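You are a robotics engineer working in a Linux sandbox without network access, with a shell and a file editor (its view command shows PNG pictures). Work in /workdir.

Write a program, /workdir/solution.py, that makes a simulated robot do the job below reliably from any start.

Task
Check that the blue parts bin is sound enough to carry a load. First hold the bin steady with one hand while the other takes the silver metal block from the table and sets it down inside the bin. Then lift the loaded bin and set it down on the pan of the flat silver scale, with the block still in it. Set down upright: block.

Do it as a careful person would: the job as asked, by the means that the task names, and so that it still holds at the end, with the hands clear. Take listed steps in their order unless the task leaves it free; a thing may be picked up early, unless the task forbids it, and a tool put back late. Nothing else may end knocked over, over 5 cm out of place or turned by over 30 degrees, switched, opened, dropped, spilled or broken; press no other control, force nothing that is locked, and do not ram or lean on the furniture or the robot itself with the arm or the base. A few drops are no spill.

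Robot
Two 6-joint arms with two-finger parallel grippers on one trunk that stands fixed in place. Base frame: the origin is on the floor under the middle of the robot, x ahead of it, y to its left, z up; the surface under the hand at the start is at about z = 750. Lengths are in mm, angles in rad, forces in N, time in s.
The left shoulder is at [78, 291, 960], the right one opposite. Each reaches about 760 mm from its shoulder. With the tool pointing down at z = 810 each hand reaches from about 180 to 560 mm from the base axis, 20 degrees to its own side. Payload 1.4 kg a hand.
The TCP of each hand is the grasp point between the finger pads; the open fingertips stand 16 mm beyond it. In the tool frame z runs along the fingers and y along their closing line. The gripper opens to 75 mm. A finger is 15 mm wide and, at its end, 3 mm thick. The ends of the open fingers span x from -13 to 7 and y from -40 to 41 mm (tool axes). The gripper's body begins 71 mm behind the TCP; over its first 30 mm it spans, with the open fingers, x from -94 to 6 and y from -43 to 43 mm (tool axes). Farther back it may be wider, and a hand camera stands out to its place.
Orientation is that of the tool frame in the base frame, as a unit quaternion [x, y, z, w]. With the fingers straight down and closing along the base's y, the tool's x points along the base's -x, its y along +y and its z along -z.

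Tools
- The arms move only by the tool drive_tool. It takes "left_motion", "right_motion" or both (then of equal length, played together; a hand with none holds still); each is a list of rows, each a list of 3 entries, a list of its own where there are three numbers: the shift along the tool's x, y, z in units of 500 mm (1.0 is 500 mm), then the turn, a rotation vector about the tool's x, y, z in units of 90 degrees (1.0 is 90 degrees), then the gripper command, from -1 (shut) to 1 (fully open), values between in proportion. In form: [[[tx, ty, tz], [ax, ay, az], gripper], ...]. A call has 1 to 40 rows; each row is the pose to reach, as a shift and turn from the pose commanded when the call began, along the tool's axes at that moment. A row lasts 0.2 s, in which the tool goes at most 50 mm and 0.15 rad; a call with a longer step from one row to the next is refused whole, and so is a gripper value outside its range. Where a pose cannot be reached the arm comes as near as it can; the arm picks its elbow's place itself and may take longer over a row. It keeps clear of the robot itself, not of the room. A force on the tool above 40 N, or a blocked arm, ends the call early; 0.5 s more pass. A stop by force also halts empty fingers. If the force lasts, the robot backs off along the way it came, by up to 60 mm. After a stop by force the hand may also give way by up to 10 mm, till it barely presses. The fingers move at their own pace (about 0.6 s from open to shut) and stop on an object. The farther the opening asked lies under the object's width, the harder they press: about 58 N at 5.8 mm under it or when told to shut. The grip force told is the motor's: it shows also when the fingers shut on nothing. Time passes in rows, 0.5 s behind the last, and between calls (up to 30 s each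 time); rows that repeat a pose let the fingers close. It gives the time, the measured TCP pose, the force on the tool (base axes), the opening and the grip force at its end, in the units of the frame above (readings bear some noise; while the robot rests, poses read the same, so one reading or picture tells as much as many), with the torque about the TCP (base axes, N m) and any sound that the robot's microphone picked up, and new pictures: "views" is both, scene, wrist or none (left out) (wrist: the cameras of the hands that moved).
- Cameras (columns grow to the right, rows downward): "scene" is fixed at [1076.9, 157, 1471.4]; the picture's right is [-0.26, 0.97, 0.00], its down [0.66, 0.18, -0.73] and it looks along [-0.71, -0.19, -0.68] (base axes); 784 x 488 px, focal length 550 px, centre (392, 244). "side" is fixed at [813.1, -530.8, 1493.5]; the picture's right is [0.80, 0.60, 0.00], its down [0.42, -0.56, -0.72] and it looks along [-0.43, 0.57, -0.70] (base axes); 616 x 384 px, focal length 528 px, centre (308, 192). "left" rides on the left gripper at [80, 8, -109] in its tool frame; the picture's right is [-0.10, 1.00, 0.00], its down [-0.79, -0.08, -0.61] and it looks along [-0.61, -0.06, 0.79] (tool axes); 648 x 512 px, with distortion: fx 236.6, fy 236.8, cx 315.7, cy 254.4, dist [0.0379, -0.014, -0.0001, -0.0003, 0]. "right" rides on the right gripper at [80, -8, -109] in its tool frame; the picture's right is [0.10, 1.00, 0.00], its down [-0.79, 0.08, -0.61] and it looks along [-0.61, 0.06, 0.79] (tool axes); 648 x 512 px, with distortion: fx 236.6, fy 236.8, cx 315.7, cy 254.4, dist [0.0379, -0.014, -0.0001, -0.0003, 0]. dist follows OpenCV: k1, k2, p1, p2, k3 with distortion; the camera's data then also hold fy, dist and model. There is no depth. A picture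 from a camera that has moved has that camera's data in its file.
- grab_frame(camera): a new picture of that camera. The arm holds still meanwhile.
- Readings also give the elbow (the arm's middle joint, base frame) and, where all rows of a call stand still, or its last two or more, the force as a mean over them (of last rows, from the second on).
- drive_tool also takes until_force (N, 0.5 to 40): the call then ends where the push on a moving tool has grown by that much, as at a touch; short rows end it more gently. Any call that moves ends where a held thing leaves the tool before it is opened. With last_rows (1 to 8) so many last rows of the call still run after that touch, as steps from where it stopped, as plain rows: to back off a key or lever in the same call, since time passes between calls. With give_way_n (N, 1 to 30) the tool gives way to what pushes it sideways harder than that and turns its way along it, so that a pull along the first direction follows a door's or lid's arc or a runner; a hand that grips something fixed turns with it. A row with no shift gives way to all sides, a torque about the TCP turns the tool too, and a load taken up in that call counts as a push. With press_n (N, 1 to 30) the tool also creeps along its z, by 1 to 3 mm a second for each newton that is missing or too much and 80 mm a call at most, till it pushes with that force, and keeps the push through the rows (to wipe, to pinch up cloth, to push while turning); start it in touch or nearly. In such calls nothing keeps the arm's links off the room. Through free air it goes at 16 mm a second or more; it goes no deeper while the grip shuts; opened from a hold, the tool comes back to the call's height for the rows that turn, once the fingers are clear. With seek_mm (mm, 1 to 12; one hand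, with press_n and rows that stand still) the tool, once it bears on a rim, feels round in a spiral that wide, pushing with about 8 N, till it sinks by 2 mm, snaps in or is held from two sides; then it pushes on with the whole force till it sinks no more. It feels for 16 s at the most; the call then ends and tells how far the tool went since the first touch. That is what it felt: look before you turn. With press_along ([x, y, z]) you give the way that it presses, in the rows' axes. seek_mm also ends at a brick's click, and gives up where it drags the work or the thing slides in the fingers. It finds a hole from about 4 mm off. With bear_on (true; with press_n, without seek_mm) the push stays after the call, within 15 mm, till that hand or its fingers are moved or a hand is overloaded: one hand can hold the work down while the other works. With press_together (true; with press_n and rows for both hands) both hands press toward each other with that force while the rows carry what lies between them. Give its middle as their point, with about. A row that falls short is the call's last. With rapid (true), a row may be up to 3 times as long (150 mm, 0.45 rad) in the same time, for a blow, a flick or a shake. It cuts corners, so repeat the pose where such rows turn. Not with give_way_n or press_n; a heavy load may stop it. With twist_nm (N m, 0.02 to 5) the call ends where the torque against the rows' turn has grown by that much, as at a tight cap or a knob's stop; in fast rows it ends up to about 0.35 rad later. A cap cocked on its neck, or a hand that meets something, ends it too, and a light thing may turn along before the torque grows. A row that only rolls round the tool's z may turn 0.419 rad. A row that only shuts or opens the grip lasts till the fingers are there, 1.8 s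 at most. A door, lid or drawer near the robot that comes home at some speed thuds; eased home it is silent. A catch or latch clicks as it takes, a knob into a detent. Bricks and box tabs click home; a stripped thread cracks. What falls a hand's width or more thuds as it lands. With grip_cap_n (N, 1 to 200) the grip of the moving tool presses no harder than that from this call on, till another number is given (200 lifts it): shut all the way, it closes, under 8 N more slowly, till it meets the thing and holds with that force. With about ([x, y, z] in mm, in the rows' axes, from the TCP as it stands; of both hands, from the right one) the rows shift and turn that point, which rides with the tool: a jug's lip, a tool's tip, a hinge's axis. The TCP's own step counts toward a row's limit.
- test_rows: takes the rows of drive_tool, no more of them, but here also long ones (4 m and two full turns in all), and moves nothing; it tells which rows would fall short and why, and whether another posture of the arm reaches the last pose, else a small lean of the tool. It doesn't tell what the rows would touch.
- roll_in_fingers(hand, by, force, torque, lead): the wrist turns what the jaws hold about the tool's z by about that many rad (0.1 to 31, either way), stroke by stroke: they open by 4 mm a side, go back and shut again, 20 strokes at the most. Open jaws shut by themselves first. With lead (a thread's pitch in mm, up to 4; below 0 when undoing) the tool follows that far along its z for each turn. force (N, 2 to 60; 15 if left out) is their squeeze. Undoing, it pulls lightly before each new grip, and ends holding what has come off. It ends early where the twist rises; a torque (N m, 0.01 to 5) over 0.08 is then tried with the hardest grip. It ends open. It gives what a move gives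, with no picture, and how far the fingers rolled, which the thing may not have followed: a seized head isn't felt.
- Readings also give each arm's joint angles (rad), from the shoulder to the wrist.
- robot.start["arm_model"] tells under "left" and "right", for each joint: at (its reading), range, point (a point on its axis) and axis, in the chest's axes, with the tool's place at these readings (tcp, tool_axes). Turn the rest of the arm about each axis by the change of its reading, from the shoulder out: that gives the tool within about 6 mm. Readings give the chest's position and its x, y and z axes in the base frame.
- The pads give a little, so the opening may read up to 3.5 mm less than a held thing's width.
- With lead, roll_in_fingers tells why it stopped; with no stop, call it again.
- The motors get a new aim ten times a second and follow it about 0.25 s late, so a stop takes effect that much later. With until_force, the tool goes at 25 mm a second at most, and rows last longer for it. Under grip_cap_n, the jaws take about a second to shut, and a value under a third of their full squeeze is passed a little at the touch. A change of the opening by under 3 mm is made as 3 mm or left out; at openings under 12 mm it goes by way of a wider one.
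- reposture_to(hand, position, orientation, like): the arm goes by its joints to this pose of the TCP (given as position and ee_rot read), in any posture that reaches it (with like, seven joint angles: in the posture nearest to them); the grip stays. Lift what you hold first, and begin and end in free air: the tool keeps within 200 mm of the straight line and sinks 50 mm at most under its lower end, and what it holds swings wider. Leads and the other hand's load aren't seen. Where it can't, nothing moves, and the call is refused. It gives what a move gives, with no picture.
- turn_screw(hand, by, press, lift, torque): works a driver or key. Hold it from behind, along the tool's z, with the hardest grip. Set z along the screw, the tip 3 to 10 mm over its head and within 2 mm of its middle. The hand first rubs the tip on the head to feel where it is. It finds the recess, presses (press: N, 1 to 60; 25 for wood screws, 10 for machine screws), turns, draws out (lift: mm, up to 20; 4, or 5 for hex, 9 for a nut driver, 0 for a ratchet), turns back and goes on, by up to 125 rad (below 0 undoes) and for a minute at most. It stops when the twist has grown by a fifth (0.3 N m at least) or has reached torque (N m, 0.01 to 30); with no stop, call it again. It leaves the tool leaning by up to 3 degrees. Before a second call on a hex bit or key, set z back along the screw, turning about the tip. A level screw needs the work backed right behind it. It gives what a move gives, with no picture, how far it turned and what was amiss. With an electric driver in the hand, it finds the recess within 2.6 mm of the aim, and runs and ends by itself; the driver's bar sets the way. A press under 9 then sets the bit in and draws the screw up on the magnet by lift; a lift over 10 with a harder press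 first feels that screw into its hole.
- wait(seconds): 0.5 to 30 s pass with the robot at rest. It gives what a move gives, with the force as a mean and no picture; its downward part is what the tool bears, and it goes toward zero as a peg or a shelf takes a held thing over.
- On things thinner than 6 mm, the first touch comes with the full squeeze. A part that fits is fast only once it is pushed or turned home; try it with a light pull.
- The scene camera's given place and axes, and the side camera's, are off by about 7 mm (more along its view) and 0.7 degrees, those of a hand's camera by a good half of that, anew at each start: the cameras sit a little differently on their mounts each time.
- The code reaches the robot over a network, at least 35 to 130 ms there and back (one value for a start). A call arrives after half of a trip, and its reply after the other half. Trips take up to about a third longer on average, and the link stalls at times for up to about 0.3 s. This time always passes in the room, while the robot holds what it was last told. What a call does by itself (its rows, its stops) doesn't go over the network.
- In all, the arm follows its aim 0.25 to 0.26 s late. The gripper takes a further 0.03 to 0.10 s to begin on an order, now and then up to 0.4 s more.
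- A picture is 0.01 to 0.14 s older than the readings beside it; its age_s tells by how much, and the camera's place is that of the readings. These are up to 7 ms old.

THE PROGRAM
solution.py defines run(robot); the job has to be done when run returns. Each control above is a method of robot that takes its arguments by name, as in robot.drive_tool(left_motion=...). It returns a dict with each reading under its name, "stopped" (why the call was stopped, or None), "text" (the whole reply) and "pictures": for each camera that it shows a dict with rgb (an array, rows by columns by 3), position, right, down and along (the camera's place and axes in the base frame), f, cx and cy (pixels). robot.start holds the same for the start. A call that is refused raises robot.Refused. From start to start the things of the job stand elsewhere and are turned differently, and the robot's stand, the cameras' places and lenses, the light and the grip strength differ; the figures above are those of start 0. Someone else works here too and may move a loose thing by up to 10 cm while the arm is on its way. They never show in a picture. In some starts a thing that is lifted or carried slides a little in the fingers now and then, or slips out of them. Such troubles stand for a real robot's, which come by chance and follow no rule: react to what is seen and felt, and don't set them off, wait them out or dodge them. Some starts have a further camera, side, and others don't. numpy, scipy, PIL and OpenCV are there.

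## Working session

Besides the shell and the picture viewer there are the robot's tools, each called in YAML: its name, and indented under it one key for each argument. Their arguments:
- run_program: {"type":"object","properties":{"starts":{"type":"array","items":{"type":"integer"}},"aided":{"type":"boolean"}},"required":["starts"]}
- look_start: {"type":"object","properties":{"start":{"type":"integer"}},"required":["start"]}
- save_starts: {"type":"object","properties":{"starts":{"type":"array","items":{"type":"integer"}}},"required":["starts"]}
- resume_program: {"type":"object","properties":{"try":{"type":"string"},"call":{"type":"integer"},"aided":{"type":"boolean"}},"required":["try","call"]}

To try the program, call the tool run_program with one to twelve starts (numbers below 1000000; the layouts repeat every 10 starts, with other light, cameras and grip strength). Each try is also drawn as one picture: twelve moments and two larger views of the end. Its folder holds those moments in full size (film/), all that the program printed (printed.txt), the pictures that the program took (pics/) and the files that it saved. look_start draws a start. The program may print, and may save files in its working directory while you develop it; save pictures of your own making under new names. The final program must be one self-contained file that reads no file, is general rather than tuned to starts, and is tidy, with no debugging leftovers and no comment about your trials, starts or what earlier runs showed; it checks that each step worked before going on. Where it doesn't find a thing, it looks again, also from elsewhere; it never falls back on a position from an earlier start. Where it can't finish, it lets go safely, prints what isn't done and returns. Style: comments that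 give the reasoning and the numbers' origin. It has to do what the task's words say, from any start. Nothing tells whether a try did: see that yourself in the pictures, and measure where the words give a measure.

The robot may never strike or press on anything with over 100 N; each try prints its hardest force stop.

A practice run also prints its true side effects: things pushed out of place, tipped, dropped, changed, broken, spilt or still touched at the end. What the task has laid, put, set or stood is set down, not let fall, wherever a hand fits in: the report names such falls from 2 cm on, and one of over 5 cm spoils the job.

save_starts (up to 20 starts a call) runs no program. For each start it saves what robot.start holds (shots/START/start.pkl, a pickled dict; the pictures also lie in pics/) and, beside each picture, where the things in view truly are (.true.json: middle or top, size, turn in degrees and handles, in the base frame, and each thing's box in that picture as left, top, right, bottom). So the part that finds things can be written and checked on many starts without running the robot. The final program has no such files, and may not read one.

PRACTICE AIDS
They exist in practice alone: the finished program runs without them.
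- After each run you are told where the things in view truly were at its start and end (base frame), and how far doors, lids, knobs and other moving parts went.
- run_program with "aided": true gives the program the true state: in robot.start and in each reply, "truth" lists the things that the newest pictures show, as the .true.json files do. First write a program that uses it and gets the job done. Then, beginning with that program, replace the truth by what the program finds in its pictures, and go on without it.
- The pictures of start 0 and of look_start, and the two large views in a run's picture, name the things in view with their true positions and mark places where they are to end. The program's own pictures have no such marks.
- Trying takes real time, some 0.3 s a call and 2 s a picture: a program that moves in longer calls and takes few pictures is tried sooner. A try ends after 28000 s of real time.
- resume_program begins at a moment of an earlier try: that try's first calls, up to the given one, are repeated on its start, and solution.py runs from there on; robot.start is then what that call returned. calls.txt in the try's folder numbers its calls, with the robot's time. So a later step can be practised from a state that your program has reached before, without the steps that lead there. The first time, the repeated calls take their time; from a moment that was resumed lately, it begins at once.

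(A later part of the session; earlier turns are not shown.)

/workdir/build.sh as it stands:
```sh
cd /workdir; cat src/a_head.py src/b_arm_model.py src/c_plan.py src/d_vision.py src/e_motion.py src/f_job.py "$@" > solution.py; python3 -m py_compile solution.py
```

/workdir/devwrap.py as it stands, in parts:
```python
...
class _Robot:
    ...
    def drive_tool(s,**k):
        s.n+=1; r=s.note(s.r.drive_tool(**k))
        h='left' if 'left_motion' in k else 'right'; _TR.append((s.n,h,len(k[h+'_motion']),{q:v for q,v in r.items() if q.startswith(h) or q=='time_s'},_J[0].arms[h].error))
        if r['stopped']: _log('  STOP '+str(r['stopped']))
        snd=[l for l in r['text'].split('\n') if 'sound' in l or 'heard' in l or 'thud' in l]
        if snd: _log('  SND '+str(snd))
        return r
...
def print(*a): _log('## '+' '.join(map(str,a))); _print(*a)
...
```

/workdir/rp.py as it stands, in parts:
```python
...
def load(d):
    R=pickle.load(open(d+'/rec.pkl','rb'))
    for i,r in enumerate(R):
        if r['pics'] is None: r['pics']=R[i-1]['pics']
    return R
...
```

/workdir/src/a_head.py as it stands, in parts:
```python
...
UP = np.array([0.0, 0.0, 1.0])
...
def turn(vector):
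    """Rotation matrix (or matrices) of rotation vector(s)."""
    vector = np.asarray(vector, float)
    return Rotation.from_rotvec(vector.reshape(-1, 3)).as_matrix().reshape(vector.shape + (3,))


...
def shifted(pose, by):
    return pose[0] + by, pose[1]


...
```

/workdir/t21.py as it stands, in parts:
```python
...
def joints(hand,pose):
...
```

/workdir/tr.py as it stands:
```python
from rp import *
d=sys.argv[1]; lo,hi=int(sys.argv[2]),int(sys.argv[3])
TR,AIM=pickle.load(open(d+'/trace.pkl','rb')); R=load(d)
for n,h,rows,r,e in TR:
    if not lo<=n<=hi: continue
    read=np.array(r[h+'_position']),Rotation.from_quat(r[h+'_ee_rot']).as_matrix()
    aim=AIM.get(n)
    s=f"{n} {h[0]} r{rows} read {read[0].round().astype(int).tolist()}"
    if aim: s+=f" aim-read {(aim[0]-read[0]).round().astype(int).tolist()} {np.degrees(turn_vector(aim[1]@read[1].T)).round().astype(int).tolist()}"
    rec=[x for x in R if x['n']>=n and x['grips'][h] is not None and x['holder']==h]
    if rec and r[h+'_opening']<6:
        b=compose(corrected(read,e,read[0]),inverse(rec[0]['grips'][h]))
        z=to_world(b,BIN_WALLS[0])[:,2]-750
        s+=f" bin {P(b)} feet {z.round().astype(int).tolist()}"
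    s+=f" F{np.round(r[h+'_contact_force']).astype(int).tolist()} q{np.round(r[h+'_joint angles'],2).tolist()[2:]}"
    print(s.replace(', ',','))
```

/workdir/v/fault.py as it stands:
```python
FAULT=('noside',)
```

```bash
cd /workdir && cp -r src src_v3 && sed -n 60,72p runs/010_start32/calls.txt | cut -c1-260; cat t21.py | head -50; cat > solution.py <<'EOF'
import numpy as np
from scipy.spatial.transform import Rotation
def show(tag,r,h='left'):
    print(tag,r['time_s'],r[h+'_position'],r[h+'_ee_rot'],r[h+'_joint angles'],r[h+'_contact_force'],r.get('stopped'))
def run(robot):
    r=robot.start; show('start',r)
    t=robot.test_rows(left_motion=[[[0,0,0],[0,0,0],-1],[[0,0,0.5],[0,0,0],-1],[[0,0,1.0],[0,0,0],-1]])
    print({k:v for k,v in t.items() if k!='pictures'})
    r=robot.drive_tool(left_motion=[[[0,0,0],[0,0,0],-1]]*8,views='none'); show('still',r)
    print(r['text'])
    R=Rotation.from_quat(r['left_ee_rot']).as_matrix()
    for k in range(12):
        d=R.T@np.array([0,0,3.])/500
        r=robot.drive_tool(left_motion=[[d.tolist(),[0,0,0],-1]]*3,views='none'); show('up%d'%k,r)
        if r['stopped']: break
    print(r['text'])
EOF
```

```text
60 108.9 s drive_tool
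61 109.0 s grab_frame
62 109.1 s grab_frame
63 110.5 s drive_tool
64 111.7 s drive_tool
65 112.8 s drive_tool
66 113.8 s drive_tool
67 115.0 s drive_tool
68 116.6 s drive_tool
69 117.8 s drive_tool
70 119.3 s drive_tool
71 121.3 s drive_tool
72 122.5 s drive_tool
from rp import *
# joint-space lead: aim's joints minus the read pose's joints, by my own IK
def joints(hand,pose):
    places,axes=pose[0][None],pose[1][None]
    crossing = places + axes @ YAW_POINT; out = (crossing - SWIVEL[hand]) * [1, 1, 0]; out /= np.linalg.norm(out, axis=1, keepdims=True)
    along = axes[:, :, 2]; pitch = np.arctan2((along * out).sum(1), along[:, 2]) % (2 * np.pi)
    wy = np.arcsin(np.clip((along * np.cross(UP, out)).sum(1), -1, 1)); d=lambda a:np.sin(a)[:, None] * out + np.cos(a)[:, None] * UP
    sh = SWIVEL[hand] + SHOULDER_OUT * out; w = crossing - WRIST_LINK * d(pitch); ah, ab = ((w - sh) * out).sum(1), (w - sh)[:, 2]; span = np.hypot(ah, ab)
    bend = np.arccos(np.clip((span**2 - UPPER_ARM**2 - FOREARM**2) / (2 * UPPER_ARM * FOREARM), -1, 1))
    raised = np.arctan2(ah, ab) - np.arctan2(FOREARM * np.sin(bend), UPPER_ARM + FOREARM * np.cos(bend))
    front, facing = d(pitch - np.pi / 2), -axes[:, :, 0]; roll = np.arctan2((np.cross(front, facing) * along).sum(1), (front * facing).sum(1))
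    return np.r_[np.arctan2(out[0,1],out[0,0]),raised,bend,pitch-raised-bend,wy,roll]
if __name__=='__main__':
  for d in sorted(glob.glob('runs/010_*'))+['runs/008_start16']:
    TR,AIM=pickle.load(open(d+'/trace.pkl','rb')); L=[]
    for n,h,rows,r,e in TR:
        if n in AIM and 1<r[h+'_opening']<6:
            read=np.array(r[h+'_position']),Rotation.from_quat(r[h+'_ee_rot']).as_matrix()
            L.append(np.r_[n,joints(h,AIM[n])-joints(h,read),gap(AIM[n],read)])
            if d.endswith('15') and n>38: L.pop()
    L=np.array(L)
    if d.endswith('15'): print(np.c_[L[:,0],np.degrees(L[:,1:7]),L[:,7],np.degrees(L[:,8])][-5:])
    print(d[-11:],'max joint lead deg',np.degrees(np.abs(L[:,1:7]).max(0)),'mm',L[:,7].max().round(),'deg',np.degrees(L[:,8].max()).round(1))
```

resume_program:
  try: "010_start32"
  call: 67

```text
start 32: the program ran to its end; ended at 125 s after 8 calls; force stops 0; side effects: cover bin is still touched; cover bin doesn't lie flat; picture: runs/011_start32/film.png
truly, at the start (base frame, mm): blue parts bin middle [557.0, -27.0, 812.0], turned 28.0 degrees; short test block middle [474.0, -175.0, 787.0], turned -11.0 degrees; cover bin top [557.0, -27.0, 754.0], turned 28.0 degrees; parts scale pan top [713.0, 107.0, 768.0], turned -135.0 degrees; parts scale tare button middle [600.0, 142.0, 769.0], slid to -0.0 (shut 0.0, open 2.0); usb stick middle [352.0, -375.0, 754.0], turned -65.0 degrees; speed dial middle [523.0, -385.0, 804.0], turned to 70.0 degrees (shut 0.0, open 70.0); probe button middle [552.0, -354.0, 798.0], slid to -0.0 (shut 0.0, open 3.0); down button middle [573.0, -329.0, 798.0], slid to -0.0 (shut 0.0, open 3.0); power switch middle [608.0, -300.0, 798.0], turned to 20.0 degrees (shut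 0.0, open 20.0); cycle button middle [575.0, -373.0, 798.0], slid to -0.0 (shut 0.0, open 3.0); up button middle [595.0, -347.0, 798.0], slid to -0.0 (shut 0.0, open 3.0); jog box middle [593.0, -366.0, 773.0], turned -129.0 degrees; parts scale middle [700.0, 120.0, 759.0], turned -135.0 degrees; emergency stop middle [569.0, -423.0, 815.0], slid to 0.0 (shut 0.0, open 7.0)
truly, at the end (base frame, mm): blue parts bin middle [578.0, -49.0, 829.0], turned 41.0 degrees; short test block middle [603.0, -73.0, 803.0], turned 41.0 degrees; parts scale pan top [713.0, 107.0, 768.0], turned -135.0 degrees; parts scale tare button middle [600.0, 142.0, 769.0], slid to -0.0 (shut 0.0, open 2.0); parts scale middle [700.0, 120.0, 759.0], turned -135.0 degrees; usb stick middle [352.0, -375.0, 754.0], turned -65.0 degrees; speed dial middle [523.0, -385.0, 804.0], turned to 70.0 degrees (shut 0.0, open 70.0); probe button middle [552.0, -354.0, 798.0], slid to -0.0 (shut 0.0, open 3.0); power switch middle [608.0, -300.0, 798.0], turned to 20.0 degrees (shut 0.0, open 20.0); down button middle [573.0, -329.0, 798.0], slid to -0.0 (shut 0.0, open 3.0); emergency stop middle [569.0, -423.0, 815.0], slid to 0.0 (shut 0.0, open 7.0); cycle button middle [575.0, -373.0, 798.0], slid to -0.0 (shut 0.0, open 3.0); up button middle [595.0, -347.0, 798.0], slid to -0.0 (shut 0.0, open 3.0); jog box middle [593.0, -366.0, 773.0], turned -129.0 degrees
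truly, parts that move: parts scale tare button slides from 0 (shut) to 2 (open) mm: -0 at the start, -0 to -0 on the way, -0 at the end; speed dial turns from 0 (shut) to 70 (open) degrees: 70 at the start, 70 to 70 on the way, 70 at the end; probe button slides from 0 (shut) to 3 (open) mm: -0 at the start, -0 to -0 on the way, -0 at the end; down button slides from 0 (shut) to 3 (open) mm: -0 at the start, -0 to -0 on the way, -0 at the end; power switch turns from 0 (shut) to 20 (open) degrees: 20 at the start, 20 to 20 on the way, 20 at the end; cycle button slides from 0 (shut) to 3 (open) mm: -0 at the start, -0 to -0 on the way, -0 at the end; up button slides from 0 (shut) to 3 (open) mm: -0 at the start, -0 to -0 on the way, -0 at the end; emergency stop slides from 0 (shut) to 7 (open) mm: 0 at the start, 0 to 0 on the way, 0 at the end
53.7
left_joint angles: [0.384, 0.897, 0.0, 1.168, -0.033, 1.115, -0.197]
left_elbow: [270.0, 215.0, 1125.1]
right_position: [325.9, -314.3, 1010.2]
right_ee_rot: [-0.3, 0.895, 0.104, 0.313]
right_contact_force: [-0.2, 1.2, -0.7]
right_mean force: [1.1, 0.34, -0.36]
right_wrist_torque: [-0.04, 0.0, -0.02]
right_opening: 74.7
right_gripper_force: 0.1
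right_joint angles: [-0.258, -0.333, 0.0, 2.046, 0.969, 1.059, -0.784]
right_elbow: [-4.0, -283.1, 1210.1]
left joints allow a turn about the tool's z of: [1.92, -2.094]
chest position: [-0.1, -0.0, 959.9]
chest axes: [[1.0, 0.0, -0.0001], [0.0, 1.0, 0.0], [0.0001, 0.0, 1.0]]
up0 118.3 [642.2, -6.3, 923.9] [0.351, 0.758, -0.239, 0.494] [0.384, 0.894, 0.0, 1.168, -0.033, 1.115, -0.197] [5.3, -2.7, -7.3] None
up1 119.5 [642.4, -5.7, 926.9] [0.351, 0.758, -0.239, 0.496] [0.384, 0.888, 0.0, 1.168, -0.031, 1.115, -0.197] [6.6, -3.1, -7.1] None
up2 120.7 [641.4, -5.5, 927.1] [0.351, 0.759, -0.239, 0.493] [0.384, 0.885, 0.0, 1.168, -0.023, 1.115, -0.197] [3.7, -1.1, -8.2] None
up3 121.9 [640.7, -4.8, 929.9] [0.351, 0.76, -0.239, 0.493] [0.384, 0.88, 0.0, 1.168, -0.014, 1.115, -0.197] [1.7, -1.1, -8.8] None
up4 123.0 [640.4, -4.5, 932.1] [0.351, 0.76, -0.239, 0.493] [0.382, 0.874, 0.0, 1.168, -0.009, 1.115, -0.197] [1.9, -1.2, -9.6] None
up5 124.7 [626.8, 7.5, 891.4] [0.355, 0.795, -0.218, 0.441] [0.384, 0.899, 0.0, 1.185, 0.089, 1.152, -0.232] [-0.6, -1.1, -4.9] stopped in row 3 (left hand): the arm was blocked; the commanded pose is now the measured one
time_s: 124.7
left_position: [626.8, 7.5, 891.4]
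left_ee_rot: [0.355, 0.795, -0.218, 0.441]
left_contact_force: [-0.6, -1.1, -4.9]
left_mean force: [2.37, -1.43, -9.95]
left_wrist_torque: [0.25, -0.3, -0.08]
left_opening: 2.7
left_gripper_force: 53.7
left_joint angles: [0.384, 0.899, 0.0, 1.185, 0.089, 1.152, -0.232]
left_elbow: [270.0, 215.0, 1124.0]
right_position: [326.0, -314.2, 1010.3]
right_ee_rot: [-0.3, 0.895, 0.104, 0.313]
right_contact_force: [-0.6, 0.6, 0.3]
right_mean force: [0.68, 0.3, -0.39]
right_wrist_torque: [0.02, 0.05, 0.0]
right_opening: 74.7
right_gripper_force: 0.1
right_joint angles: [-0.258, -0.333, 0.0, 2.046, 0.969, 1.059, -0.784]
right_elbow: [-4.0, -283.1, 1210.1]
left joints allow a turn about the tool's z of: [1.745, -2.269]
chest position: [-0.1, -0.0, 959.9]
chest axes: [[1.0, 0.0, -0.0002], [0.0, 1.0, 0.0], [0.0002, 0.0, 1.0]]
stops so far: 1
stopped in row 3 (left hand): the arm was blocked; the commanded pose is now the measured one
```

```bash
cd /workdir && head -c 3500 runs/011_start32/printed.txt; export OMP_NUM_THREADS=1 OPENBLAS_NUM_THREADS=1; cp solution.py v/exp1.py; echo "FAULT=()" > v/fault.py; sh build.sh; python3 t21.py
```

```text
start 115.0 [642.2, -6.3, 921.6] [0.351, 0.759, -0.239, 0.493] [0.384, 0.897, 0.0, 1.168, -0.033, 1.115, -0.197] [1.0, -2.2, -7.2] None
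{'stopped': None, 'text': 'left hand would fall short: row 2, 3 (row 2: the arm is stretched; short by 182.0 mm and 0.0 rad; no clear posture reaches the last pose from here)', 'left hand would fall short': 'row 2, 3 (row 2: the arm is stretched; short by 182.0 mm and 0.0 rad; no clear posture reaches the last pose from here)'}
still 117.2 [642.2, -6.3, 921.8] [0.351, 0.759, -0.239, 0.493] [0.384, 0.897, 0.0, 1.168, -0.033, 1.115, -0.197] [6.5, -3.5, -6.0] None
time_s: 117.2
left_position: [642.2, -6.3, 921.8]
left_ee_rot: [0.351, 0.759, -0.239, 0.493]
left_contact_force: [6.5, -3.5, -6.0]
left_mean force: [7.3, -3.18, -6.78]
left_wrist_torque: [0.42, -0.2, 0.0]
left_opening: 2.7
left_gripper_force: 53.7
left_joint angles: [0.384, 0.897, 0.0, 1.168, -0.033, 1.115, -0.197]
left_elbow: [270.0, 215.0, 1125.1]
right_position: [325.9, -314.3, 1010.2]
right_ee_rot: [-0.3, 0.895, 0.104, 0.313]
right_contact_force: [-0.2, 1.2, -0.7]
right_mean force: [1.1, 0.34, -0.36]
right_wrist_torque: [-0.04, 0.0, -0.02]
right_opening: 74.7
right_gripper_force: 0.1
right_joint angles: [-0.258, -0.333, 0.0, 2.046, 0.969, 1.059, -0.784]
right_elbow: [-4.0, -283.1, 1210.1]
left joints allow a turn about the tool's z of: [1.92, -2.094]
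chest position: [-0.1, -0.0, 959.9]
chest axes: [[1.0, 0.0, -0.0001], [0.0, 1.0, 0.0], [0.0001, 0.0, 1.0]]
up0 118.3 [642.2, -6.3, 923.9] [0.351, 0.758, -0.239, 0.494] [0.384, 0.894, 0.0, 1.168, -0.033, 1.115, -0.197] [5.3, -2.7, -7.3] None
up1 119.5 [642.4, -5.7, 926.9] [0.351, 0.758, -0.239, 0.496] [0.384, 0.888, 0.0, 1.168, -0.031, 1.115, -0.197] [6.6, -3.1, -7.1] None
up2 120.7 [641.4, -5.5, 927.1] [0.351, 0.759, -0.239, 0.493] [0.384, 0.885, 0.0, 1.168, -0.023, 1.115, -0.197] [3.7, -1.1, -8.2] None
up3 121.9 [640.7, -4.8, 929.9] [0.351, 0.76, -0.239, 0.493] [0.384, 0.88, 0.0, 1.168, -0.014, 1.115, -0.197] [1.7, -1.1, -8.8] None
up4 123.0 [640.4, -4.5, 932.1] [0.351, 0.76, -0.239, 0.493] [0.382, 0.874, 0.0, 1.168, -0.009, 1.115, -0.197] [1.9, -1.2, -9.6] None
up5 124.7 [626.8, 7.5, 891.4] [0.355, 0.795, -0.218, 0.441] [0.384, 0.899, 0.0, 1.185, 0.089, 1.152, -0.232] [-0.6, -1.1, -4.9] stopped in row 3 (left hand): the arm was blocked; the commanded pose is now the measured one
time_s: 124.7
left_position: [626.8, 7.5, 891.4]
left_ee_rot: [0.355, 0.795, -0.218, 0.441]
left_contact_force: [-0.6, -1.1, -4.9]
left_mean force: [2.37, -1.43, -9.95]
left_wrist_torque: [0.25, -0.3, -0.08]
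left_opening: 2.7
left_gripper_force: 53.7
left_joint angles: [0.384, 0.899, 0.0, 1.185, 0.089, 1.152, -0.232]
left_elbow: [270.0, 215.0, 1124.0]
right_position: [326.0, -314.2, 1010.3]
right_ee_rot: [-0.3, 0.895, 0.104, 0.313]
right_contact_force: [-0.6, 0.6, 0.3]
right_mean force: [0.68, 0.3, -0.39]
right_wrist_torque: [0.02, 0.05, 0.0]
right_opening: 74.7
right_gripper_force: 0.1
right_joint angles: [-0.258, -0.333, 0.0, 2.046, 0.969, 1.059, -0.784]
right_elbow: [-4.0, -283.1, 1210.1]
left joints allow a turn about the tool's z of: [1.745, -2.269]
chest position: [-0.1, -0.0, 959.9]
chest axes: [[1.0, 0.0, -0.0002], [0.0, 1.0, 0.0], [0.0002, 0.0, 1.0]]
stops so far: 1
stopped in row 3 (left hand): the arm was blocked; the commanded pose is now the measured one
010_start13 max joint lead deg [0.3 1.9 1.3 1.9 3.6 1.4] mm 23.0 deg 5.7
[[ 34.   -0.1  -1.4  -0.6   1.1   1.1   0.5  11.7   1.4]
 [ 35.   -0.4  -1.9  -1.3  -0.9   1.1  -0.1  28.3   4.2]
 [ 36.   -0.3  -2.3  -1.7  -5.    0.4  -1.2  50.9   9.3]
 [ 37.   -0.2  -2.8  -2.1  -7.6  -0.5  -2.   69.3  13.2]
 [ 38.   -0.1  -3.6  -3.  -13.5  -1.5  -2.9 106.6  21.1]]
010_start15 max joint lead deg [ 0.4  3.6  3.  13.5  1.5  2.9] mm 107.0 deg 21.1
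010_start16 max joint lead deg [ 1.1  4.   2.5 11.7  6.8  1.7] mm 83.0 deg 16.0
010_start21 max joint lead deg [0.4 3.9 3.4 7.9 5.9 2.8] mm 77.0 deg 13.6
010_start24 max joint lead deg [0.3 4.1 3.2 7.9 4.3 2.8] mm 79.0 deg 14.1
010_start29 max joint lead deg [0.3 3.8 3.6 8.3 3.9 2.7] mm 81.0 deg 14.2
010_start30 max joint lead deg [0.3 4.1 4.9 8.3 3.8 2.9] mm 80.0 deg 14.6
010_start32 max joint lead deg [ 0.5  5.4  4.4 12.1  3.7  4.3] mm 119.0 deg 18.3
010_start38 max joint lead deg [0.3 3.3 3.3 8.9 3.  3. ] mm 76.0 deg 15.3
/010_start7 max joint lead deg [0.3 3.7 2.7 8.9 4.9 2.6] mm 81.0 deg 15.1
008_start16 max joint lead deg [0.3 4.  3.4 8.5 5.  3.3] mm 82.0 deg 14.3
```

```bash
cd /workdir && export OMP_NUM_THREADS=1 OPENBLAS_NUM_THREADS=1; python3 - <<'EOF'
import pickle,numpy as np
from scipy.spatial.transform import Rotation
TR,AIM=pickle.load(open('runs/010_start32/trace.pkl','rb'))
for n in (66,67,68): print(n,AIM[n][0].round(2).tolist(),Rotation.from_matrix(AIM[n][1]).as_quat().round(5).tolist())
EOF
cat > v/exphead.py <<'EOF'
import numpy as np
from scipy.spatial.transform import Rotation
np.set_printoptions(precision=1,suppress=True,linewidth=200)
class X:
    def __init__(s,robot,p,q,h='left',g=-1):
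        s.robot=robot; s.p=np.array(p,float); s.R=Rotation.from_quat(q).as_matrix(); s.h=h; s.g=g; s.r=robot.start
    def show(s,tag):
        r=s.r;h=s.h; p=np.array(r[h+'_position']); R=Rotation.from_quat(r[h+'_ee_rot']).as_matrix(); w=np.degrees(Rotation.from_matrix(s.R@R.T).as_rotvec())
        print(tag,r['time_s'],p,'lead',s.p-p,round(float(np.linalg.norm(s.p-p)),1),w,round(float(np.linalg.norm(w)),1),r[h+'_contact_force'],r.get(h+'_mean force'),(r.get('stopped') or '')[:50])
    def go(s,d,rows=1,rest=0,tag='go',w=(0,0,0),**k):
        d=np.array(d,float); w=np.radians(w); sh=[(i+1)/rows for i in range(rows)]+[1]*rest
        s.r=s.robot.drive_tool(**{s.h+'_motion':[[(s.R.T@d*a/500).tolist(),(s.R.T@w*a/(np.pi/2)).tolist(),s.g] for a in sh]},views='none',**k)
        s.p=s.p+d; s.R=Rotation.from_rotvec(w).as_matrix()@s.R; s.show(tag); return s.r['stopped']
    def rep(s,p,R,tag='rep'):
        try: s.r=s.robot.reposture_to(hand=s.h,position=list(map(float,p)),orientation=Rotation.from_matrix(R).as_quat().tolist(),like=s.r[s.h+'_joint angles'])
        except s.robot.Refused as e: print('refused',e); return
        s.p=np.array(p,float); s.R=R; s.show(tag); print('   ',s.r['text'].split('\n')[-1][:200])
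EOF
cat v/exphead.py > solution.py; cat >> solution.py <<'EOF'
def run(robot):
    import pickle
    x=X(robot,AP,AQ); x.show('start'); p0,R0=x.p.copy(),x.R.copy()
    for k in range(14):
        if x.go([0,0,3],1,0,'1row'): break
    x.rep(p0,R0); x.go([0,0,0],1,2,'still')
    for k in range(4):
        if x.go([0,0,10],2,0,'10mm'): break
    x.rep(p0,R0); x.go([0,0,0],1,2,'still')
    for k in range(1,6):
        x.rep(p0+[0,0,10*k],R0)
    x.go([0,0,0],1,2,'still')
    x.go([0,0,-5],1,2,'down')
    x.go([0,0,5],1,2,'up')
EOF
python3 - <<'EOF'
import pickle,numpy as np
from scipy.spatial.transform import Rotation
TR,AIM=pickle.load(open('/workdir/runs/010_start32/trace.pkl','rb'))
open('/workdir/solution.py','a').write(f"AP={AIM[67][0].tolist()}\nAQ={Rotation.from_matrix(AIM[67][1]).as_quat().tolist()}\n")
EOF
```

```text
66 [651.8, -23.04, 996.27] [0.36411, 0.69561, -0.26542, 0.55955]
67 [653.67, -15.15, 998.8] [0.3445, 0.70187, -0.25863, 0.56728]
68 [654.37, -8.01, 999.83] [0.32611, 0.70844, -0.25162, 0.57311]
```

resume_program:
  try: "010_start32"
  call: 67

```text
start 32: the program ran to its end; ended at 131 s after 15 calls; force stops 0; side effects: cover bin is still touched; cover bin doesn't lie flat; picture: runs/012_start32/film.png
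truly, at the start (base frame, mm): blue parts bin middle [557.0, -27.0, 812.0], turned 28.0 degrees; short test block middle [474.0, -175.0, 787.0], turned -11.0 degrees; cover bin top [557.0, -27.0, 754.0], turned 28.0 degrees; parts scale pan top [713.0, 107.0, 768.0], turned -135.0 degrees; parts scale tare button middle [600.0, 142.0, 769.0], slid to -0.0 (shut 0.0, open 2.0); usb stick middle [352.0, -375.0, 754.0], turned -65.0 degrees; speed dial middle [523.0, -385.0, 804.0], turned to 70.0 degrees (shut 0.0, open 70.0); probe button middle [552.0, -354.0, 798.0], slid to -0.0 (shut 0.0, open 3.0); down button middle [573.0, -329.0, 798.0], slid to -0.0 (shut 0.0, open 3.0); power switch middle [608.0, -300.0, 798.0], turned to 20.0 degrees (shut 0.0, open 20.0); cycle button middle [575.0, -373.0, 798.0], slid to -0.0 (shut 0.0, open 3.0); up button middle [595.0, -347.0, 798.0], slid to -0.0 (shut 0.0, open 3.0); jog box middle [593.0, -366.0, 773.0], turned -129.0 degrees; parts scale middle [700.0, 120.0, 759.0], turned -135.0 degrees; emergency stop middle [569.0, -423.0, 815.0], slid to 0.0 (shut 0.0, open 7.0)
truly, at the end (base frame, mm): blue parts bin middle [586.0, -47.0, 852.0], turned 42.0 degrees; short test block middle [611.0, -71.0, 826.0], turned 42.0 degrees; cover bin top [581.0, -41.0, 794.0], turned 42.0 degrees; parts scale pan top [713.0, 107.0, 768.0], turned -135.0 degrees; parts scale tare button middle [600.0, 142.0, 769.0], slid to -0.0 (shut 0.0, open 2.0); parts scale middle [700.0, 120.0, 759.0], turned -135.0 degrees; usb stick middle [352.0, -375.0, 754.0], turned -65.0 degrees; speed dial middle [523.0, -385.0, 804.0], turned to 70.0 degrees (shut 0.0, open 70.0); probe button middle [552.0, -354.0, 798.0], slid to -0.0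 (shut 0.0, open 3.0); down button middle [573.0, -329.0, 798.0], slid to -0.0 (shut 0.0, open 3.0); power switch middle [608.0, -300.0, 798.0], turned to 20.0 degrees (shut 0.0, open 20.0); emergency stop middle [569.0, -423.0, 815.0], slid to 0.0 (shut 0.0, open 7.0); cycle button middle [575.0, -373.0, 798.0], slid to -0.0 (shut 0.0, open 3.0); up button middle [595.0, -347.0, 798.0], slid to -0.0 (shut 0.0, open 3.0); jog box middle [593.0, -366.0, 773.0], turned -129.0 degrees
truly, parts that move: parts scale tare button slides from 0 (shut) to 2 (open) mm: -0 at the start, -0 to -0 on the way, -0 at the end; speed dial turns from 0 (shut) to 70 (open) degrees: 70 at the start, 70 to 70 on the way, 70 at the end; probe button slides from 0 (shut) to 3 (open) mm: -0 at the start, -0 to -0 on the way, -0 at the end; down button slides from 0 (shut) to 3 (open) mm: -0 at the start, -0 to -0 on the way, -0 at the end; power switch turns from 0 (shut) to 20 (open) degrees: 20 at the start, 20 to 20 on the way, 20 at the end; cycle button slides from 0 (shut) to 3 (open) mm: -0 at the start, -0 to -0 on the way, -0 at the end; up button slides from 0 (shut) to 3 (open) mm: -0 at the start, -0 to -0 on the way, -0 at the end; emergency stop slides from 0 (shut) to 7 (open) mm: 0 at the start, 0 to 0 on the way, 0 at the end
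start 115.0 [642.2  -6.3 921.6] lead [11.5 -8.8 77.2] 78.5 [-6.6 -8.7 -0.8] 11.0 [1.0, -2.2, -7.2] None 
1row 115.7 [642.2  -6.3 922.7] lead [11.5 -8.8 79.1] 80.4 [-6.6 -8.7 -0.8] 10.9 [4.6, -1.9, -8.1] None 
1row 117.0 [630.2   4.2 885.3] lead [ 23.5 -19.3 119.5] 123.3 [-11.1 -13.8  -1.7] 17.8 [0.1, -0.8, -2.7] None stopped in row 1 (left hand): the arm was blocked;
rep 117.8 [641.8  -2.2 911.2] lead [ 11.9 -12.9  87.6] 89.3 [-7.  -9.8 -1.7] 12.2 [-1.8, 0.9, -7.7] None 
    stops so far: 1
still 119.0 [641.8  -3.2 913. ] lead [ 11.9 -11.9  85.8] 87.4 [-6.9 -9.5 -1.5] 11.8 [5.6, -1.7, -7.6] [6.02, -2.72, -8.35] 
10mm 120.5 [630.8   7.4 885.6] lead [ 22.9 -22.5 123.2] 127.3 [-11.3 -14.   -2.5] 18.1 [0.7, -0.3, -1.8] None stopped in row 2 (left hand): the arm was blocked;
rep 121.3 [641.   -2.1 912.7] lead [ 12.7 -13.   86.1] 88.0 [-7.2 -9.7 -1.7] 12.2 [4.2, -3.0, -10.5] None 
    stops so far: 2
still 122.9 [631.9   7.7 882.9] lead [ 21.8 -22.8 115.9] 120.1 [-10.9 -13.7  -2.5] 17.7 [-0.3, -0.1, -2.6] [2.25, -1.26, -8.45] stopped in row 3 (left hand): the arm was blocked;
rep 123.8 [640.4  -2.2 916.6] lead [ 13.3 -12.9  92.2] 94.0 [ -7.2 -10.3  -1.6] 12.6 [-2.7, 1.5, -9.5] None 
    stops so far: 3
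rep 124.5 [644.6  -2.5 934.6] lead [  9.1 -12.6  84.2] 85.6 [-6.7 -9.  -1.7] 11.4 [-5.3, 1.7, -9.8] None 
    stops so far: 3
rep 125.3 [645.2  -2.6 943.4] lead [  8.5 -12.5  85.4] 86.7 [-6.7 -9.1 -1.8] 11.4 [-0.3, 0.2, -9.1] None 
    stops so far: 3
rep 126.1 [647.1  -3.2 956.1] lead [  6.6 -11.9  82.7] 83.8 [-6.6 -8.8 -1.7] 11.1 [0.4, -0.8, -9.0] None 
    stops so far: 3
rep 126.9 [647.6  -3.5 966.9] lead [  6.1 -11.6  81.9] 82.9 [-6.6 -8.8 -1.7] 11.1 [4.9, -2.9, -8.2] None 
    stops so far: 3
still 128.6 [635.4   8.8 921.6] lead [ 18.3 -23.9 127.2] 130.7 [-11.9 -14.8  -2.8] 19.2 [0.3, 0.6, -3.5] [-1.36, 0.23, -8.59] stopped in row 3 (left hand): the arm was blocked;
down 129.8 [632.8  10.  912.6] lead [ 20.9 -25.1 131.2] 135.2 [-12.2 -15.4  -2.8] 19.8 [1.5, 0.0, -4.0] [3.48, -1.2, -3.68] 
up 131.0 [632.3  10.2 912.3] lead [ 21.4 -25.3 136.5] 140.5 [-12.2 -15.6  -2.9] 20.0 [-7.6, 2.2, -7.7] [-8.37, 3.08, -7.18]
```

```bash
cd /workdir && cat runs/012_start32/printed.txt
```

```text
start 115.0 [642.2  -6.3 921.6] lead [11.5 -8.8 77.2] 78.5 [-6.6 -8.7 -0.8] 11.0 [1.0, -2.2, -7.2] None 
1row 115.7 [642.2  -6.3 922.7] lead [11.5 -8.8 79.1] 80.4 [-6.6 -8.7 -0.8] 10.9 [4.6, -1.9, -8.1] None 
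1row 117.0 [630.2   4.2 885.3] lead [ 23.5 -19.3 119.5] 123.3 [-11.1 -13.8  -1.7] 17.8 [0.1, -0.8, -2.7] None stopped in row 1 (left hand): the arm was blocked;
rep 117.8 [641.8  -2.2 911.2] lead [ 11.9 -12.9  87.6] 89.3 [-7.  -9.8 -1.7] 12.2 [-1.8, 0.9, -7.7] None 
    stops so far: 1
still 119.0 [641.8  -3.2 913. ] lead [ 11.9 -11.9  85.8] 87.4 [-6.9 -9.5 -1.5] 11.8 [5.6, -1.7, -7.6] [6.02, -2.72, -8.35] 
10mm 120.5 [630.8   7.4 885.6] lead [ 22.9 -22.5 123.2] 127.3 [-11.3 -14.   -2.5] 18.1 [0.7, -0.3, -1.8] None stopped in row 2 (left hand): the arm was blocked;
rep 121.3 [641.   -2.1 912.7] lead [ 12.7 -13.   86.1] 88.0 [-7.2 -9.7 -1.7] 12.2 [4.2, -3.0, -10.5] None 
    stops so far: 2
still 122.9 [631.9   7.7 882.9] lead [ 21.8 -22.8 115.9] 120.1 [-10.9 -13.7  -2.5] 17.7 [-0.3, -0.1, -2.6] [2.25, -1.26, -8.45] stopped in row 3 (left hand): the arm was blocked;
rep 123.8 [640.4  -2.2 916.6] lead [ 13.3 -12.9  92.2] 94.0 [ -7.2 -10.3  -1.6] 12.6 [-2.7, 1.5, -9.5] None 
    stops so far: 3
rep 124.5 [644.6  -2.5 934.6] lead [  9.1 -12.6  84.2] 85.6 [-6.7 -9.  -1.7] 11.4 [-5.3, 1.7, -9.8] None 
    stops so far: 3
rep 125.3 [645.2  -2.6 943.4] lead [  8.5 -12.5  85.4] 86.7 [-6.7 -9.1 -1.8] 11.4 [-0.3, 0.2, -9.1] None 
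    stops so far: 3
rep 126.1 [647.1  -3.2 956.1] lead [  6.6 -11.9  82.7] 83.8 [-6.6 -8.8 -1.7] 11.1 [0.4, -0.8, -9.0] None 
    stops so far: 3
rep 126.9 [647.6  -3.5 966.9] lead [  6.1 -11.6  81.9] 82.9 [-6.6 -8.8 -1.7] 11.1 [4.9, -2.9, -8.2] None 
    stops so far: 3
still 128.6 [635.4   8.8 921.6] lead [ 18.3 -23.9 127.2] 130.7 [-11.9 -14.8  -2.8] 19.2 [0.3, 0.6, -3.5] [-1.36, 0.23, -8.59] stopped in row 3 (left hand): the arm was blocked;
down 129.8 [632.8  10.  912.6] lead [ 20.9 -25.1 131.2] 135.2 [-12.2 -15.4  -2.8] 19.8 [1.5, 0.0, -4.0] [3.48, -1.2, -3.68] 
up 131.0 [632.3  10.2 912.3] lead [ 21.4 -25.3 136.5] 140.5 [-12.2 -15.6  -2.9] 20.0 [-7.6, 2.2, -7.7] [-8.37, 3.08, -7.18] 
```

```bash
cd /workdir && export OMP_NUM_THREADS=1 OPENBLAS_NUM_THREADS=1; cp solution.py v/exp2.py; sh build.sh; cat > t22.py <<'EOF'
from t21 import *
np.set_printoptions(precision=2,suppress=True,linewidth=200)
TR,AIM=pickle.load(open('runs/010_start32/trace.pkl','rb')); A=AIM[67]
def f(tag,aim,p,w):
    read=np.array(p,float),turn(np.radians(w)).T@aim[1]
    j=joints('left',aim)-joints('left',read); print(tag,np.degrees(j),np.linalg.norm(j).round(3),np.degrees(joints('left',aim)))
f('rep1 ',A,[641.8,-2.2,911.2],[-7,-9.8,-1.7])
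f('st1ok',A,[641.8,-3.2,913],[-6.9,-9.5,-1.5])
f('st2 S',A,[641,-2.1,912.7],[-7.2,-9.7,-1.7])
f('st3 S',shifted(A,50*UP),[647.6,-3.5,966.9],[-6.6,-8.8,-1.7])
f('c67ok',A,[642.2,-6.3,921.6],[-6.6,-8.7,-.8])
import os
print(os.listdir('runs/010_start32'))
r=TR[0]; print(r)
EOF
python3 t22.py; grep -n "STOP" -B1 -A1 runs/010_start15/log.txt | cut -c1-200; python3 tr.py runs/010_start15 33 75 | cut -c1-200
```

```text
rep1  [ 0.09 -4.53 -1.84 -6.35 -2.69 -2.26] 0.153 [-21.79  47.28  52.25   5.08 -28.08   8.63]
st1ok [ 0.14 -4.43 -1.83 -6.19 -2.55 -2.34] 0.149 [-21.79  47.28  52.25   5.08 -28.08   8.63]
st2 S [ 0.15 -4.21 -2.02 -6.57 -2.82 -2.46] 0.155 [-21.79  47.28  52.25   5.08 -28.08   8.63]
st3 S [-0.01 -3.79 -2.56 -5.33 -2.58 -2.34] 0.137 [-21.79  46.19  42.77  15.65 -28.08   8.63]
c67ok [ 0.27 -4.09 -1.03 -6.6  -2.   -2.6 ] 0.148 [-21.79  47.28  52.25   5.08 -28.08   8.63]
['log.txt', 'film', 'trace.pkl', 'calls.txt', 'solution.py', 'rec.pkl', 'printed.txt', 'pics', 'film.png']
(1, 'left', 16, {'time_s': 6.8, 'left_position': [337.7, 126.7, 906.1], 'left_ee_rot': [-0.487, 0.859, -0.084, -0.135], 'left_contact_force': [0.9, -1.6, 1.0], 'left_wrist_torque': [0.01, 0.04, -0.05], 'left_opening': 75.0, 'left_gripper_force': 0.0, 'left_joint angles': [0.276, 0.33, 0.0, 1.829, 1.058, 1.26, 1.295], 'left_elbow': [161.0, 271.0, 1210.1], "left joints allow a turn about the tool's z of": [3.491, -0.698]}, array([-1.51,  6.65,  1.6 ,  0.02, -0.  ,  0.  ]))
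16-33 54s see_block 0.64 (478 -38 791 y-32 t0) [479 -34 791 y-121 t0] sc
17:  STOP stopped in row 5 (left hand): the arm was blocked; the commanded pose is now the measured one
18-## Trouble: the left arm stopped: stopped in row 5 (left hand): the arm was blocked; the commanded pose is now the measured one.
19:  STOP stopped in row 3 (left hand): the arm was blocked; the commanded pose is now the measured one
20-## While clearing the hands: the left arm stopped: stopped in row 3 (left hand): the arm was blocked; the commanded pose is now the measured one.
21:  STOP stopped in row 3 (left hand): the arm was blocked; the commanded pose is now the measured one
22-## While clearing the hands: the left arm stopped: stopped in row 3 (left hand): the arm was blocked; the commanded pose is now the measured one.
23:  STOP stopped in row 3 (left hand): the arm was blocked; the commanded pose is now the measured one
24-## While clearing the hands: the left arm stopped: stopped in row 3 (left hand): the arm was blocked; the commanded pose is now the measured one.
34 l r3 read [440,54,866] aim-read [3,1,11] [0,-1,1] bin (432 -10 752 y-121 t1) feet [3,4,0,0] F[0,-1,-5] q[0.0,2.35,-0.56,1.75,0.1]
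35 l r5 read [433,61,876] aim-read [10,-7,26] [-2,-4,1] bin (424 0 759 y-120 t3) feet [16,14,1,3] F[1,-1,-7] q[0.0,2.34,-0.45,1.78,0.1]
36 l r6 read [430,61,884] aim-read [18,-17,44] [-6,-7,1] bin (420 4 765 y-119 t5) feet [27,22,3,9] F[1,1,-8] q[0.0,2.31,-0.36,1.82,0.1]
37 l r6 read [434,57,900] aim-read [22,-24,61] [-10,-9,0] bin (428 -2 781 y-118 t4) feet [41,36,22,27] F[3,-3,-9] q[0.0,2.28,-0.32,1.85,0.12]
38 l r5 read [423,64,885] aim-read [37,-38,92] [-15,-14,0] bin (411 10 764 y-118 t8) feet [33,25,-4,4] F[1,0,-2] q[0.0,2.28,-0.26,1.85,0.12]
39 l r3 read [422,65,888] aim-read [2,-1,10] [0,0,0] bin (409 12 767 y-118 t8) feet [35,29,-2,5] F[1,0,-7] q[0.0,2.28,-0.24,1.84,0.12]
40 l r5 read [415,72,896] aim-read [10,-9,24] [-2,-3,0] bin (398 22 774 y-119 t11) feet [49,39,-2,8] F[0,-1,-9] q[0.0,2.25,-0.13,1.85,0.12]
41 l r6 read [420,70,916] aim-read [13,-14,31] [-4,-4,0] bin (406 19 794 y-118 t10) feet [67,57,21,31] F[0,0,-9] q[0.0,2.21,-0.08,1.86,0.11]
42 l r3 read [422,66,920] aim-read [14,-16,34] [-5,-4,0] bin (409 14 798 y-118 t9) feet [68,60,28,37] F[2,-1,-11] q[0.0,2.21,-0.09,1.85,0.12]
43 l r3 read [429,60,928] aim-read [11,-14,25] [-5,-4,0] bin (420 4 808 y-118 t6) feet [72,65,44,51] F[1,-1,-5] q[0.0,2.21,-0.15,1.85,0.12]
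44 l r3 read [430,57,923] aim-read [11,-13,21] [-4,-3,0] bin (424 -2 805 y-118 t4) feet [65,60,46,50] F[-3,3,-3] q[0.0,2.24,-0.22,1.84,0.13]
45 l r3 read [417,69,889] aim-read [28,-28,49] [-10,-9,1] bin (402 18 767 y-119 t10) feet [39,31,-6,3] F[-1,0,-2] q[0.0,2.27,-0.19,1.84,0.12]
46 l r3 read [416,70,891] aim-read [1,-1,10] [0,0,0] bin (400 19 768 y-119 t10) feet [42,33,-5,4] F[1,0,-8] q[0.0,2.27,-0.17,1.84,0.12]
47 l r5 read [408,77,899] aim-read [10,-10,23] [-2,-3,0] bin (388 30 775 y-119 t13) feet [54,44,-4,6] F[0,0,-10] q[0.0,2.25,-0.06,1.84,0.11]
48 l r6 read [415,73,920] aim-read [12,-14,27] [-4,-3,0] bin (399 24 797 y-119 t11) feet [73,62,21,32] F[0,0,-9] q[0.0,2.2,-0.02,1.85,0.1]
49 l r3 read [422,66,928] aim-read [10,-12,19] [-3,-3,0] bin (410 14 806 y-119 t8) feet [76,67,37,46] F[1,-1,-5] q[0.0,2.2,-0.08,1.85,0.11]
50 l r3 read [408,80,897] aim-read [26,-28,41] [-9,-7,0] bin (388 35 773 y-119 t14) feet [54,42,-9,4] F[0,0,-2] q[0.0,2.24,-0.05,1.85,0.1]
51 l r4 read [406,82,900] aim-read [2,-2,12] [0,-1,0] bin (384 38 776 y-119 t15) feet [59,46,-8,5] F[1,0,-7] q[0.0,2.24,-0.02,1.85,0.1]
52 l r5 read [399,88,914] aim-read [11,-10,24] [-3,-3,0] bin (374 48 788 y-120 t17) feet [77,62,-1,14] F[0,-1,-9] q[0.0,2.19,0.1,1.86,0.09]
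53 l r4 read [406,83,924] aim-read [12,-13,27] [-4,-4,0] bin (385 41 799 y-120 t15) feet [83,69,15,29] F[2,-2,-7] q[0.0,2.17,0.09,1.86,0.09]
54 l r4 read [413,76,931] aim-read [11,-11,19] [-4,-3,0] bin (397 29 807 y-119 t12) feet [85,72,29,42] F[-2,2,-5] q[0.0,2.18,0.04,1.86,0.09]
55 l r3 read [419,70,927] aim-read [8,-9,14] [-4,-3,0] bin (405 20 805 y-119 t10) feet [77,67,33,43] F[0,-1,-3] q[0.0,2.2,-0.05,1.85,0.1]
56 l r3 read [406,82,896] aim-read [24,-25,39] [-9,-7,0] bin (385 39 772 y-120 t15) feet [55,42,-12,1] F[0,0,-3] q[0.0,2.24,-0.04,1.85,0.09]
59 r r32 read [484,-99,911] aim-read [-3,4,0] [1,0,0] F[-4,-2,-1] q[0.0,1.37,1.04,1.28,1.91]
62 r r32 read [338,-311,1012] aim-read [-4,0,2] [1,0,1] F[1,0,-1] q[0.0,2.05,0.92,1.04,-0.73]
63 l r5 read [415,74,906] aim-read [-9,8,-9] [3,3,0] F[0,0,-3] q[0.0,2.24,-0.1,1.85,0.1]
64 l r4 read [426,64,946] aim-read [-11,10,-17] [4,4,0] F[0,0,-2] q[0.0,2.19,-0.08,1.85,0.11]
65 l r12 read [338,301,1019] aim-read [-3,5,4] [5,5,0] F[-1,0,-1] q[0.0,2.15,0.8,0.9,-0.76]
69 l r33 read [475,69,992] aim-read [-9,5,-29] [4,5,0] F[-5,2,-2] q[0.0,1.46,0.91,1.03,1.89]
73 l r33 read [336,305,1007] aim-read [-7,6,3] [5,4,-1] F[1,-1,0] q[0.0,2.18,0.78,0.99,-0.78]
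74 r r33 read [478,-105,907] aim-read [-3,5,0] [1,0,0] F[-4,-1,-1] q[0.0,1.26,1.18,1.24,1.85]
```

```bash
cd /workdir && cat v/exphead.py > solution.py; cat >> solution.py <<'EOF'
def run(robot):
    import pickle
    x=X(robot,AP,AQ); p0,R0=x.p.copy(),x.R.copy(); rng=np.random.default_rng(1); L=[]
    x.show=lambda tag:None
    def keep(): return {k:v for k,v in x.r.items() if k.startswith('left') or k in('time_s','stopped')}
    def rep(p,R):
        x.r=robot.reposture_to(hand='left',position=list(map(float,p)),orientation=Rotation.from_matrix(R).as_quat().tolist(),like=x.r['left_joint angles']); x.p=np.array(p,float); x.R=R
    rep(p0+[0,0,20],R0)
    for k in range(260):
        size=rng.choice([0,0.1,3,8,15,30],p=[.15,.1,.2,.2,.2,.15])
        for _ in range(100):
            d=rng.normal(size=3)*[.6,1,1.5]; d*=size/np.linalg.norm(d); e=x.p+d-p0
            if -50<e[0]<10 and abs(e[1])<40 and 0<e[2]<60: break
        rows=int(rng.choice([1,2,4])); rest=int(rng.choice([0,1,3])); before=keep(); a0=x.p.copy()
        st=x.go(d,rows,rest)
        L.append(dict(before=before,after=keep(),a0=a0,a1=x.p.copy(),R=x.R,rows=rows,rest=rest,size=size))
        if x.r['left_opening']<1: print('lost',k); break
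        if st: rep(x.p,x.R); L[-1]['rep']=True
    pickle.dump(L,open('L.pkl','wb')); print(len(L),sum(bool(l['after']['stopped']) for l in L))
EOF
tail -2 v/exp2.py >> solution.py
```

```text
(no output)
```

resume_program:
  try: "010_start32"
  call: 67

```text
start 32: the program ran to its end; ended at 475 s after 271 calls; force stops 0; side effects: cover bin is still touched; cover bin doesn't lie flat; picture: runs/013_start32/film.png
truly, at the start (base frame, mm): blue parts bin middle [557.0, -27.0, 812.0], turned 28.0 degrees; short test block middle [474.0, -175.0, 787.0], turned -11.0 degrees; cover bin top [557.0, -27.0, 754.0], turned 28.0 degrees; parts scale pan top [713.0, 107.0, 768.0], turned -135.0 degrees; parts scale tare button middle [600.0, 142.0, 769.0], slid to -0.0 (shut 0.0, open 2.0); usb stick middle [352.0, -375.0, 754.0], turned -65.0 degrees; speed dial middle [523.0, -385.0, 804.0], turned to 70.0 degrees (shut 0.0, open 70.0); probe button middle [552.0, -354.0, 798.0], slid to -0.0 (shut 0.0, open 3.0); down button middle [573.0, -329.0, 798.0], slid to -0.0 (shut 0.0, open 3.0); power switch middle [608.0, -300.0, 798.0], turned to 20.0 degrees (shut 0.0, open 20.0); cycle button middle [575.0, -373.0, 798.0], slid to -0.0 (shut 0.0, open 3.0); up button middle [595.0, -347.0, 798.0], slid to -0.0 (shut 0.0, open 3.0); jog box middle [593.0, -366.0, 773.0], turned -129.0 degrees; parts scale middle [700.0, 120.0, 759.0], turned -135.0 degrees; emergency stop middle [569.0, -423.0, 815.0], slid to 0.0 (shut 0.0, open 7.0)
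truly, at the end (base frame, mm): blue parts bin middle [599.0, -60.0, 881.0], turned 41.0 degrees; short test block middle [660.0, -121.0, 840.0], turned 41.0 degrees; cover bin top [592.0, -49.0, 824.0], turned 41.0 degrees; parts scale pan top [713.0, 107.0, 768.0], turned -135.0 degrees; parts scale middle [700.0, 120.0, 759.0], turned -135.0 degrees; parts scale tare button middle [600.0, 142.0, 769.0], slid to -0.0 (shut 0.0, open 2.0); usb stick middle [352.0, -375.0, 754.0], turned -65.0 degrees; speed dial middle [523.0, -385.0, 804.0], turned to 70.0 degrees (shut 0.0, open 70.0); probe button middle [552.0, -354.0, 798.0], slid to -0.0 (shut 0.0, open 3.0); down button middle [573.0, -329.0, 798.0], slid to -0.0 (shut 0.0, open 3.0); power switch middle [608.0, -300.0, 798.0], turned to 20.0 degrees (shut 0.0, open 20.0); emergency stop middle [569.0, -423.0, 815.0], slid to 0.0 (shut 0.0, open 7.0); cycle button middle [575.0, -373.0, 798.0], slid to -0.0 (shut 0.0, open 3.0); up button middle [595.0, -347.0, 798.0], slid to -0.0 (shut 0.0, open 3.0); jog box middle [593.0, -366.0, 773.0], turned -129.0 degrees; plastic cup middle [1068.0, -35.0, 800.0], turned -135.0 degrees
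truly, parts that move: parts scale tare button slides from 0 (shut) to 2 (open) mm: -0 at the start, -0 to -0 on the way, -0 at the end; speed dial turns from 0 (shut) to 70 (open) degrees: 70 at the start, 70 to 70 on the way, 70 at the end; probe button slides from 0 (shut) to 3 (open) mm: -0 at the start, -0 to -0 on the way, -0 at the end; down button slides from 0 (shut) to 3 (open) mm: -0 at the start, -0 to -0 on the way, -0 at the end; power switch turns from 0 (shut) to 20 (open) degrees: 20 at the start, 20 to 20 on the way, 20 at the end; cycle button slides from 0 (shut) to 3 (open) mm: -0 at the start, -0 to -0 on the way, -0 at the end; up button slides from 0 (shut) to 3 (open) mm: -0 at the start, -0 to -0 on the way, -0 at the end; emergency stop slides from 0 (shut) to 7 (open) mm: 0 at the start, 0 to 0 on the way, 0 at the end
260 10
```

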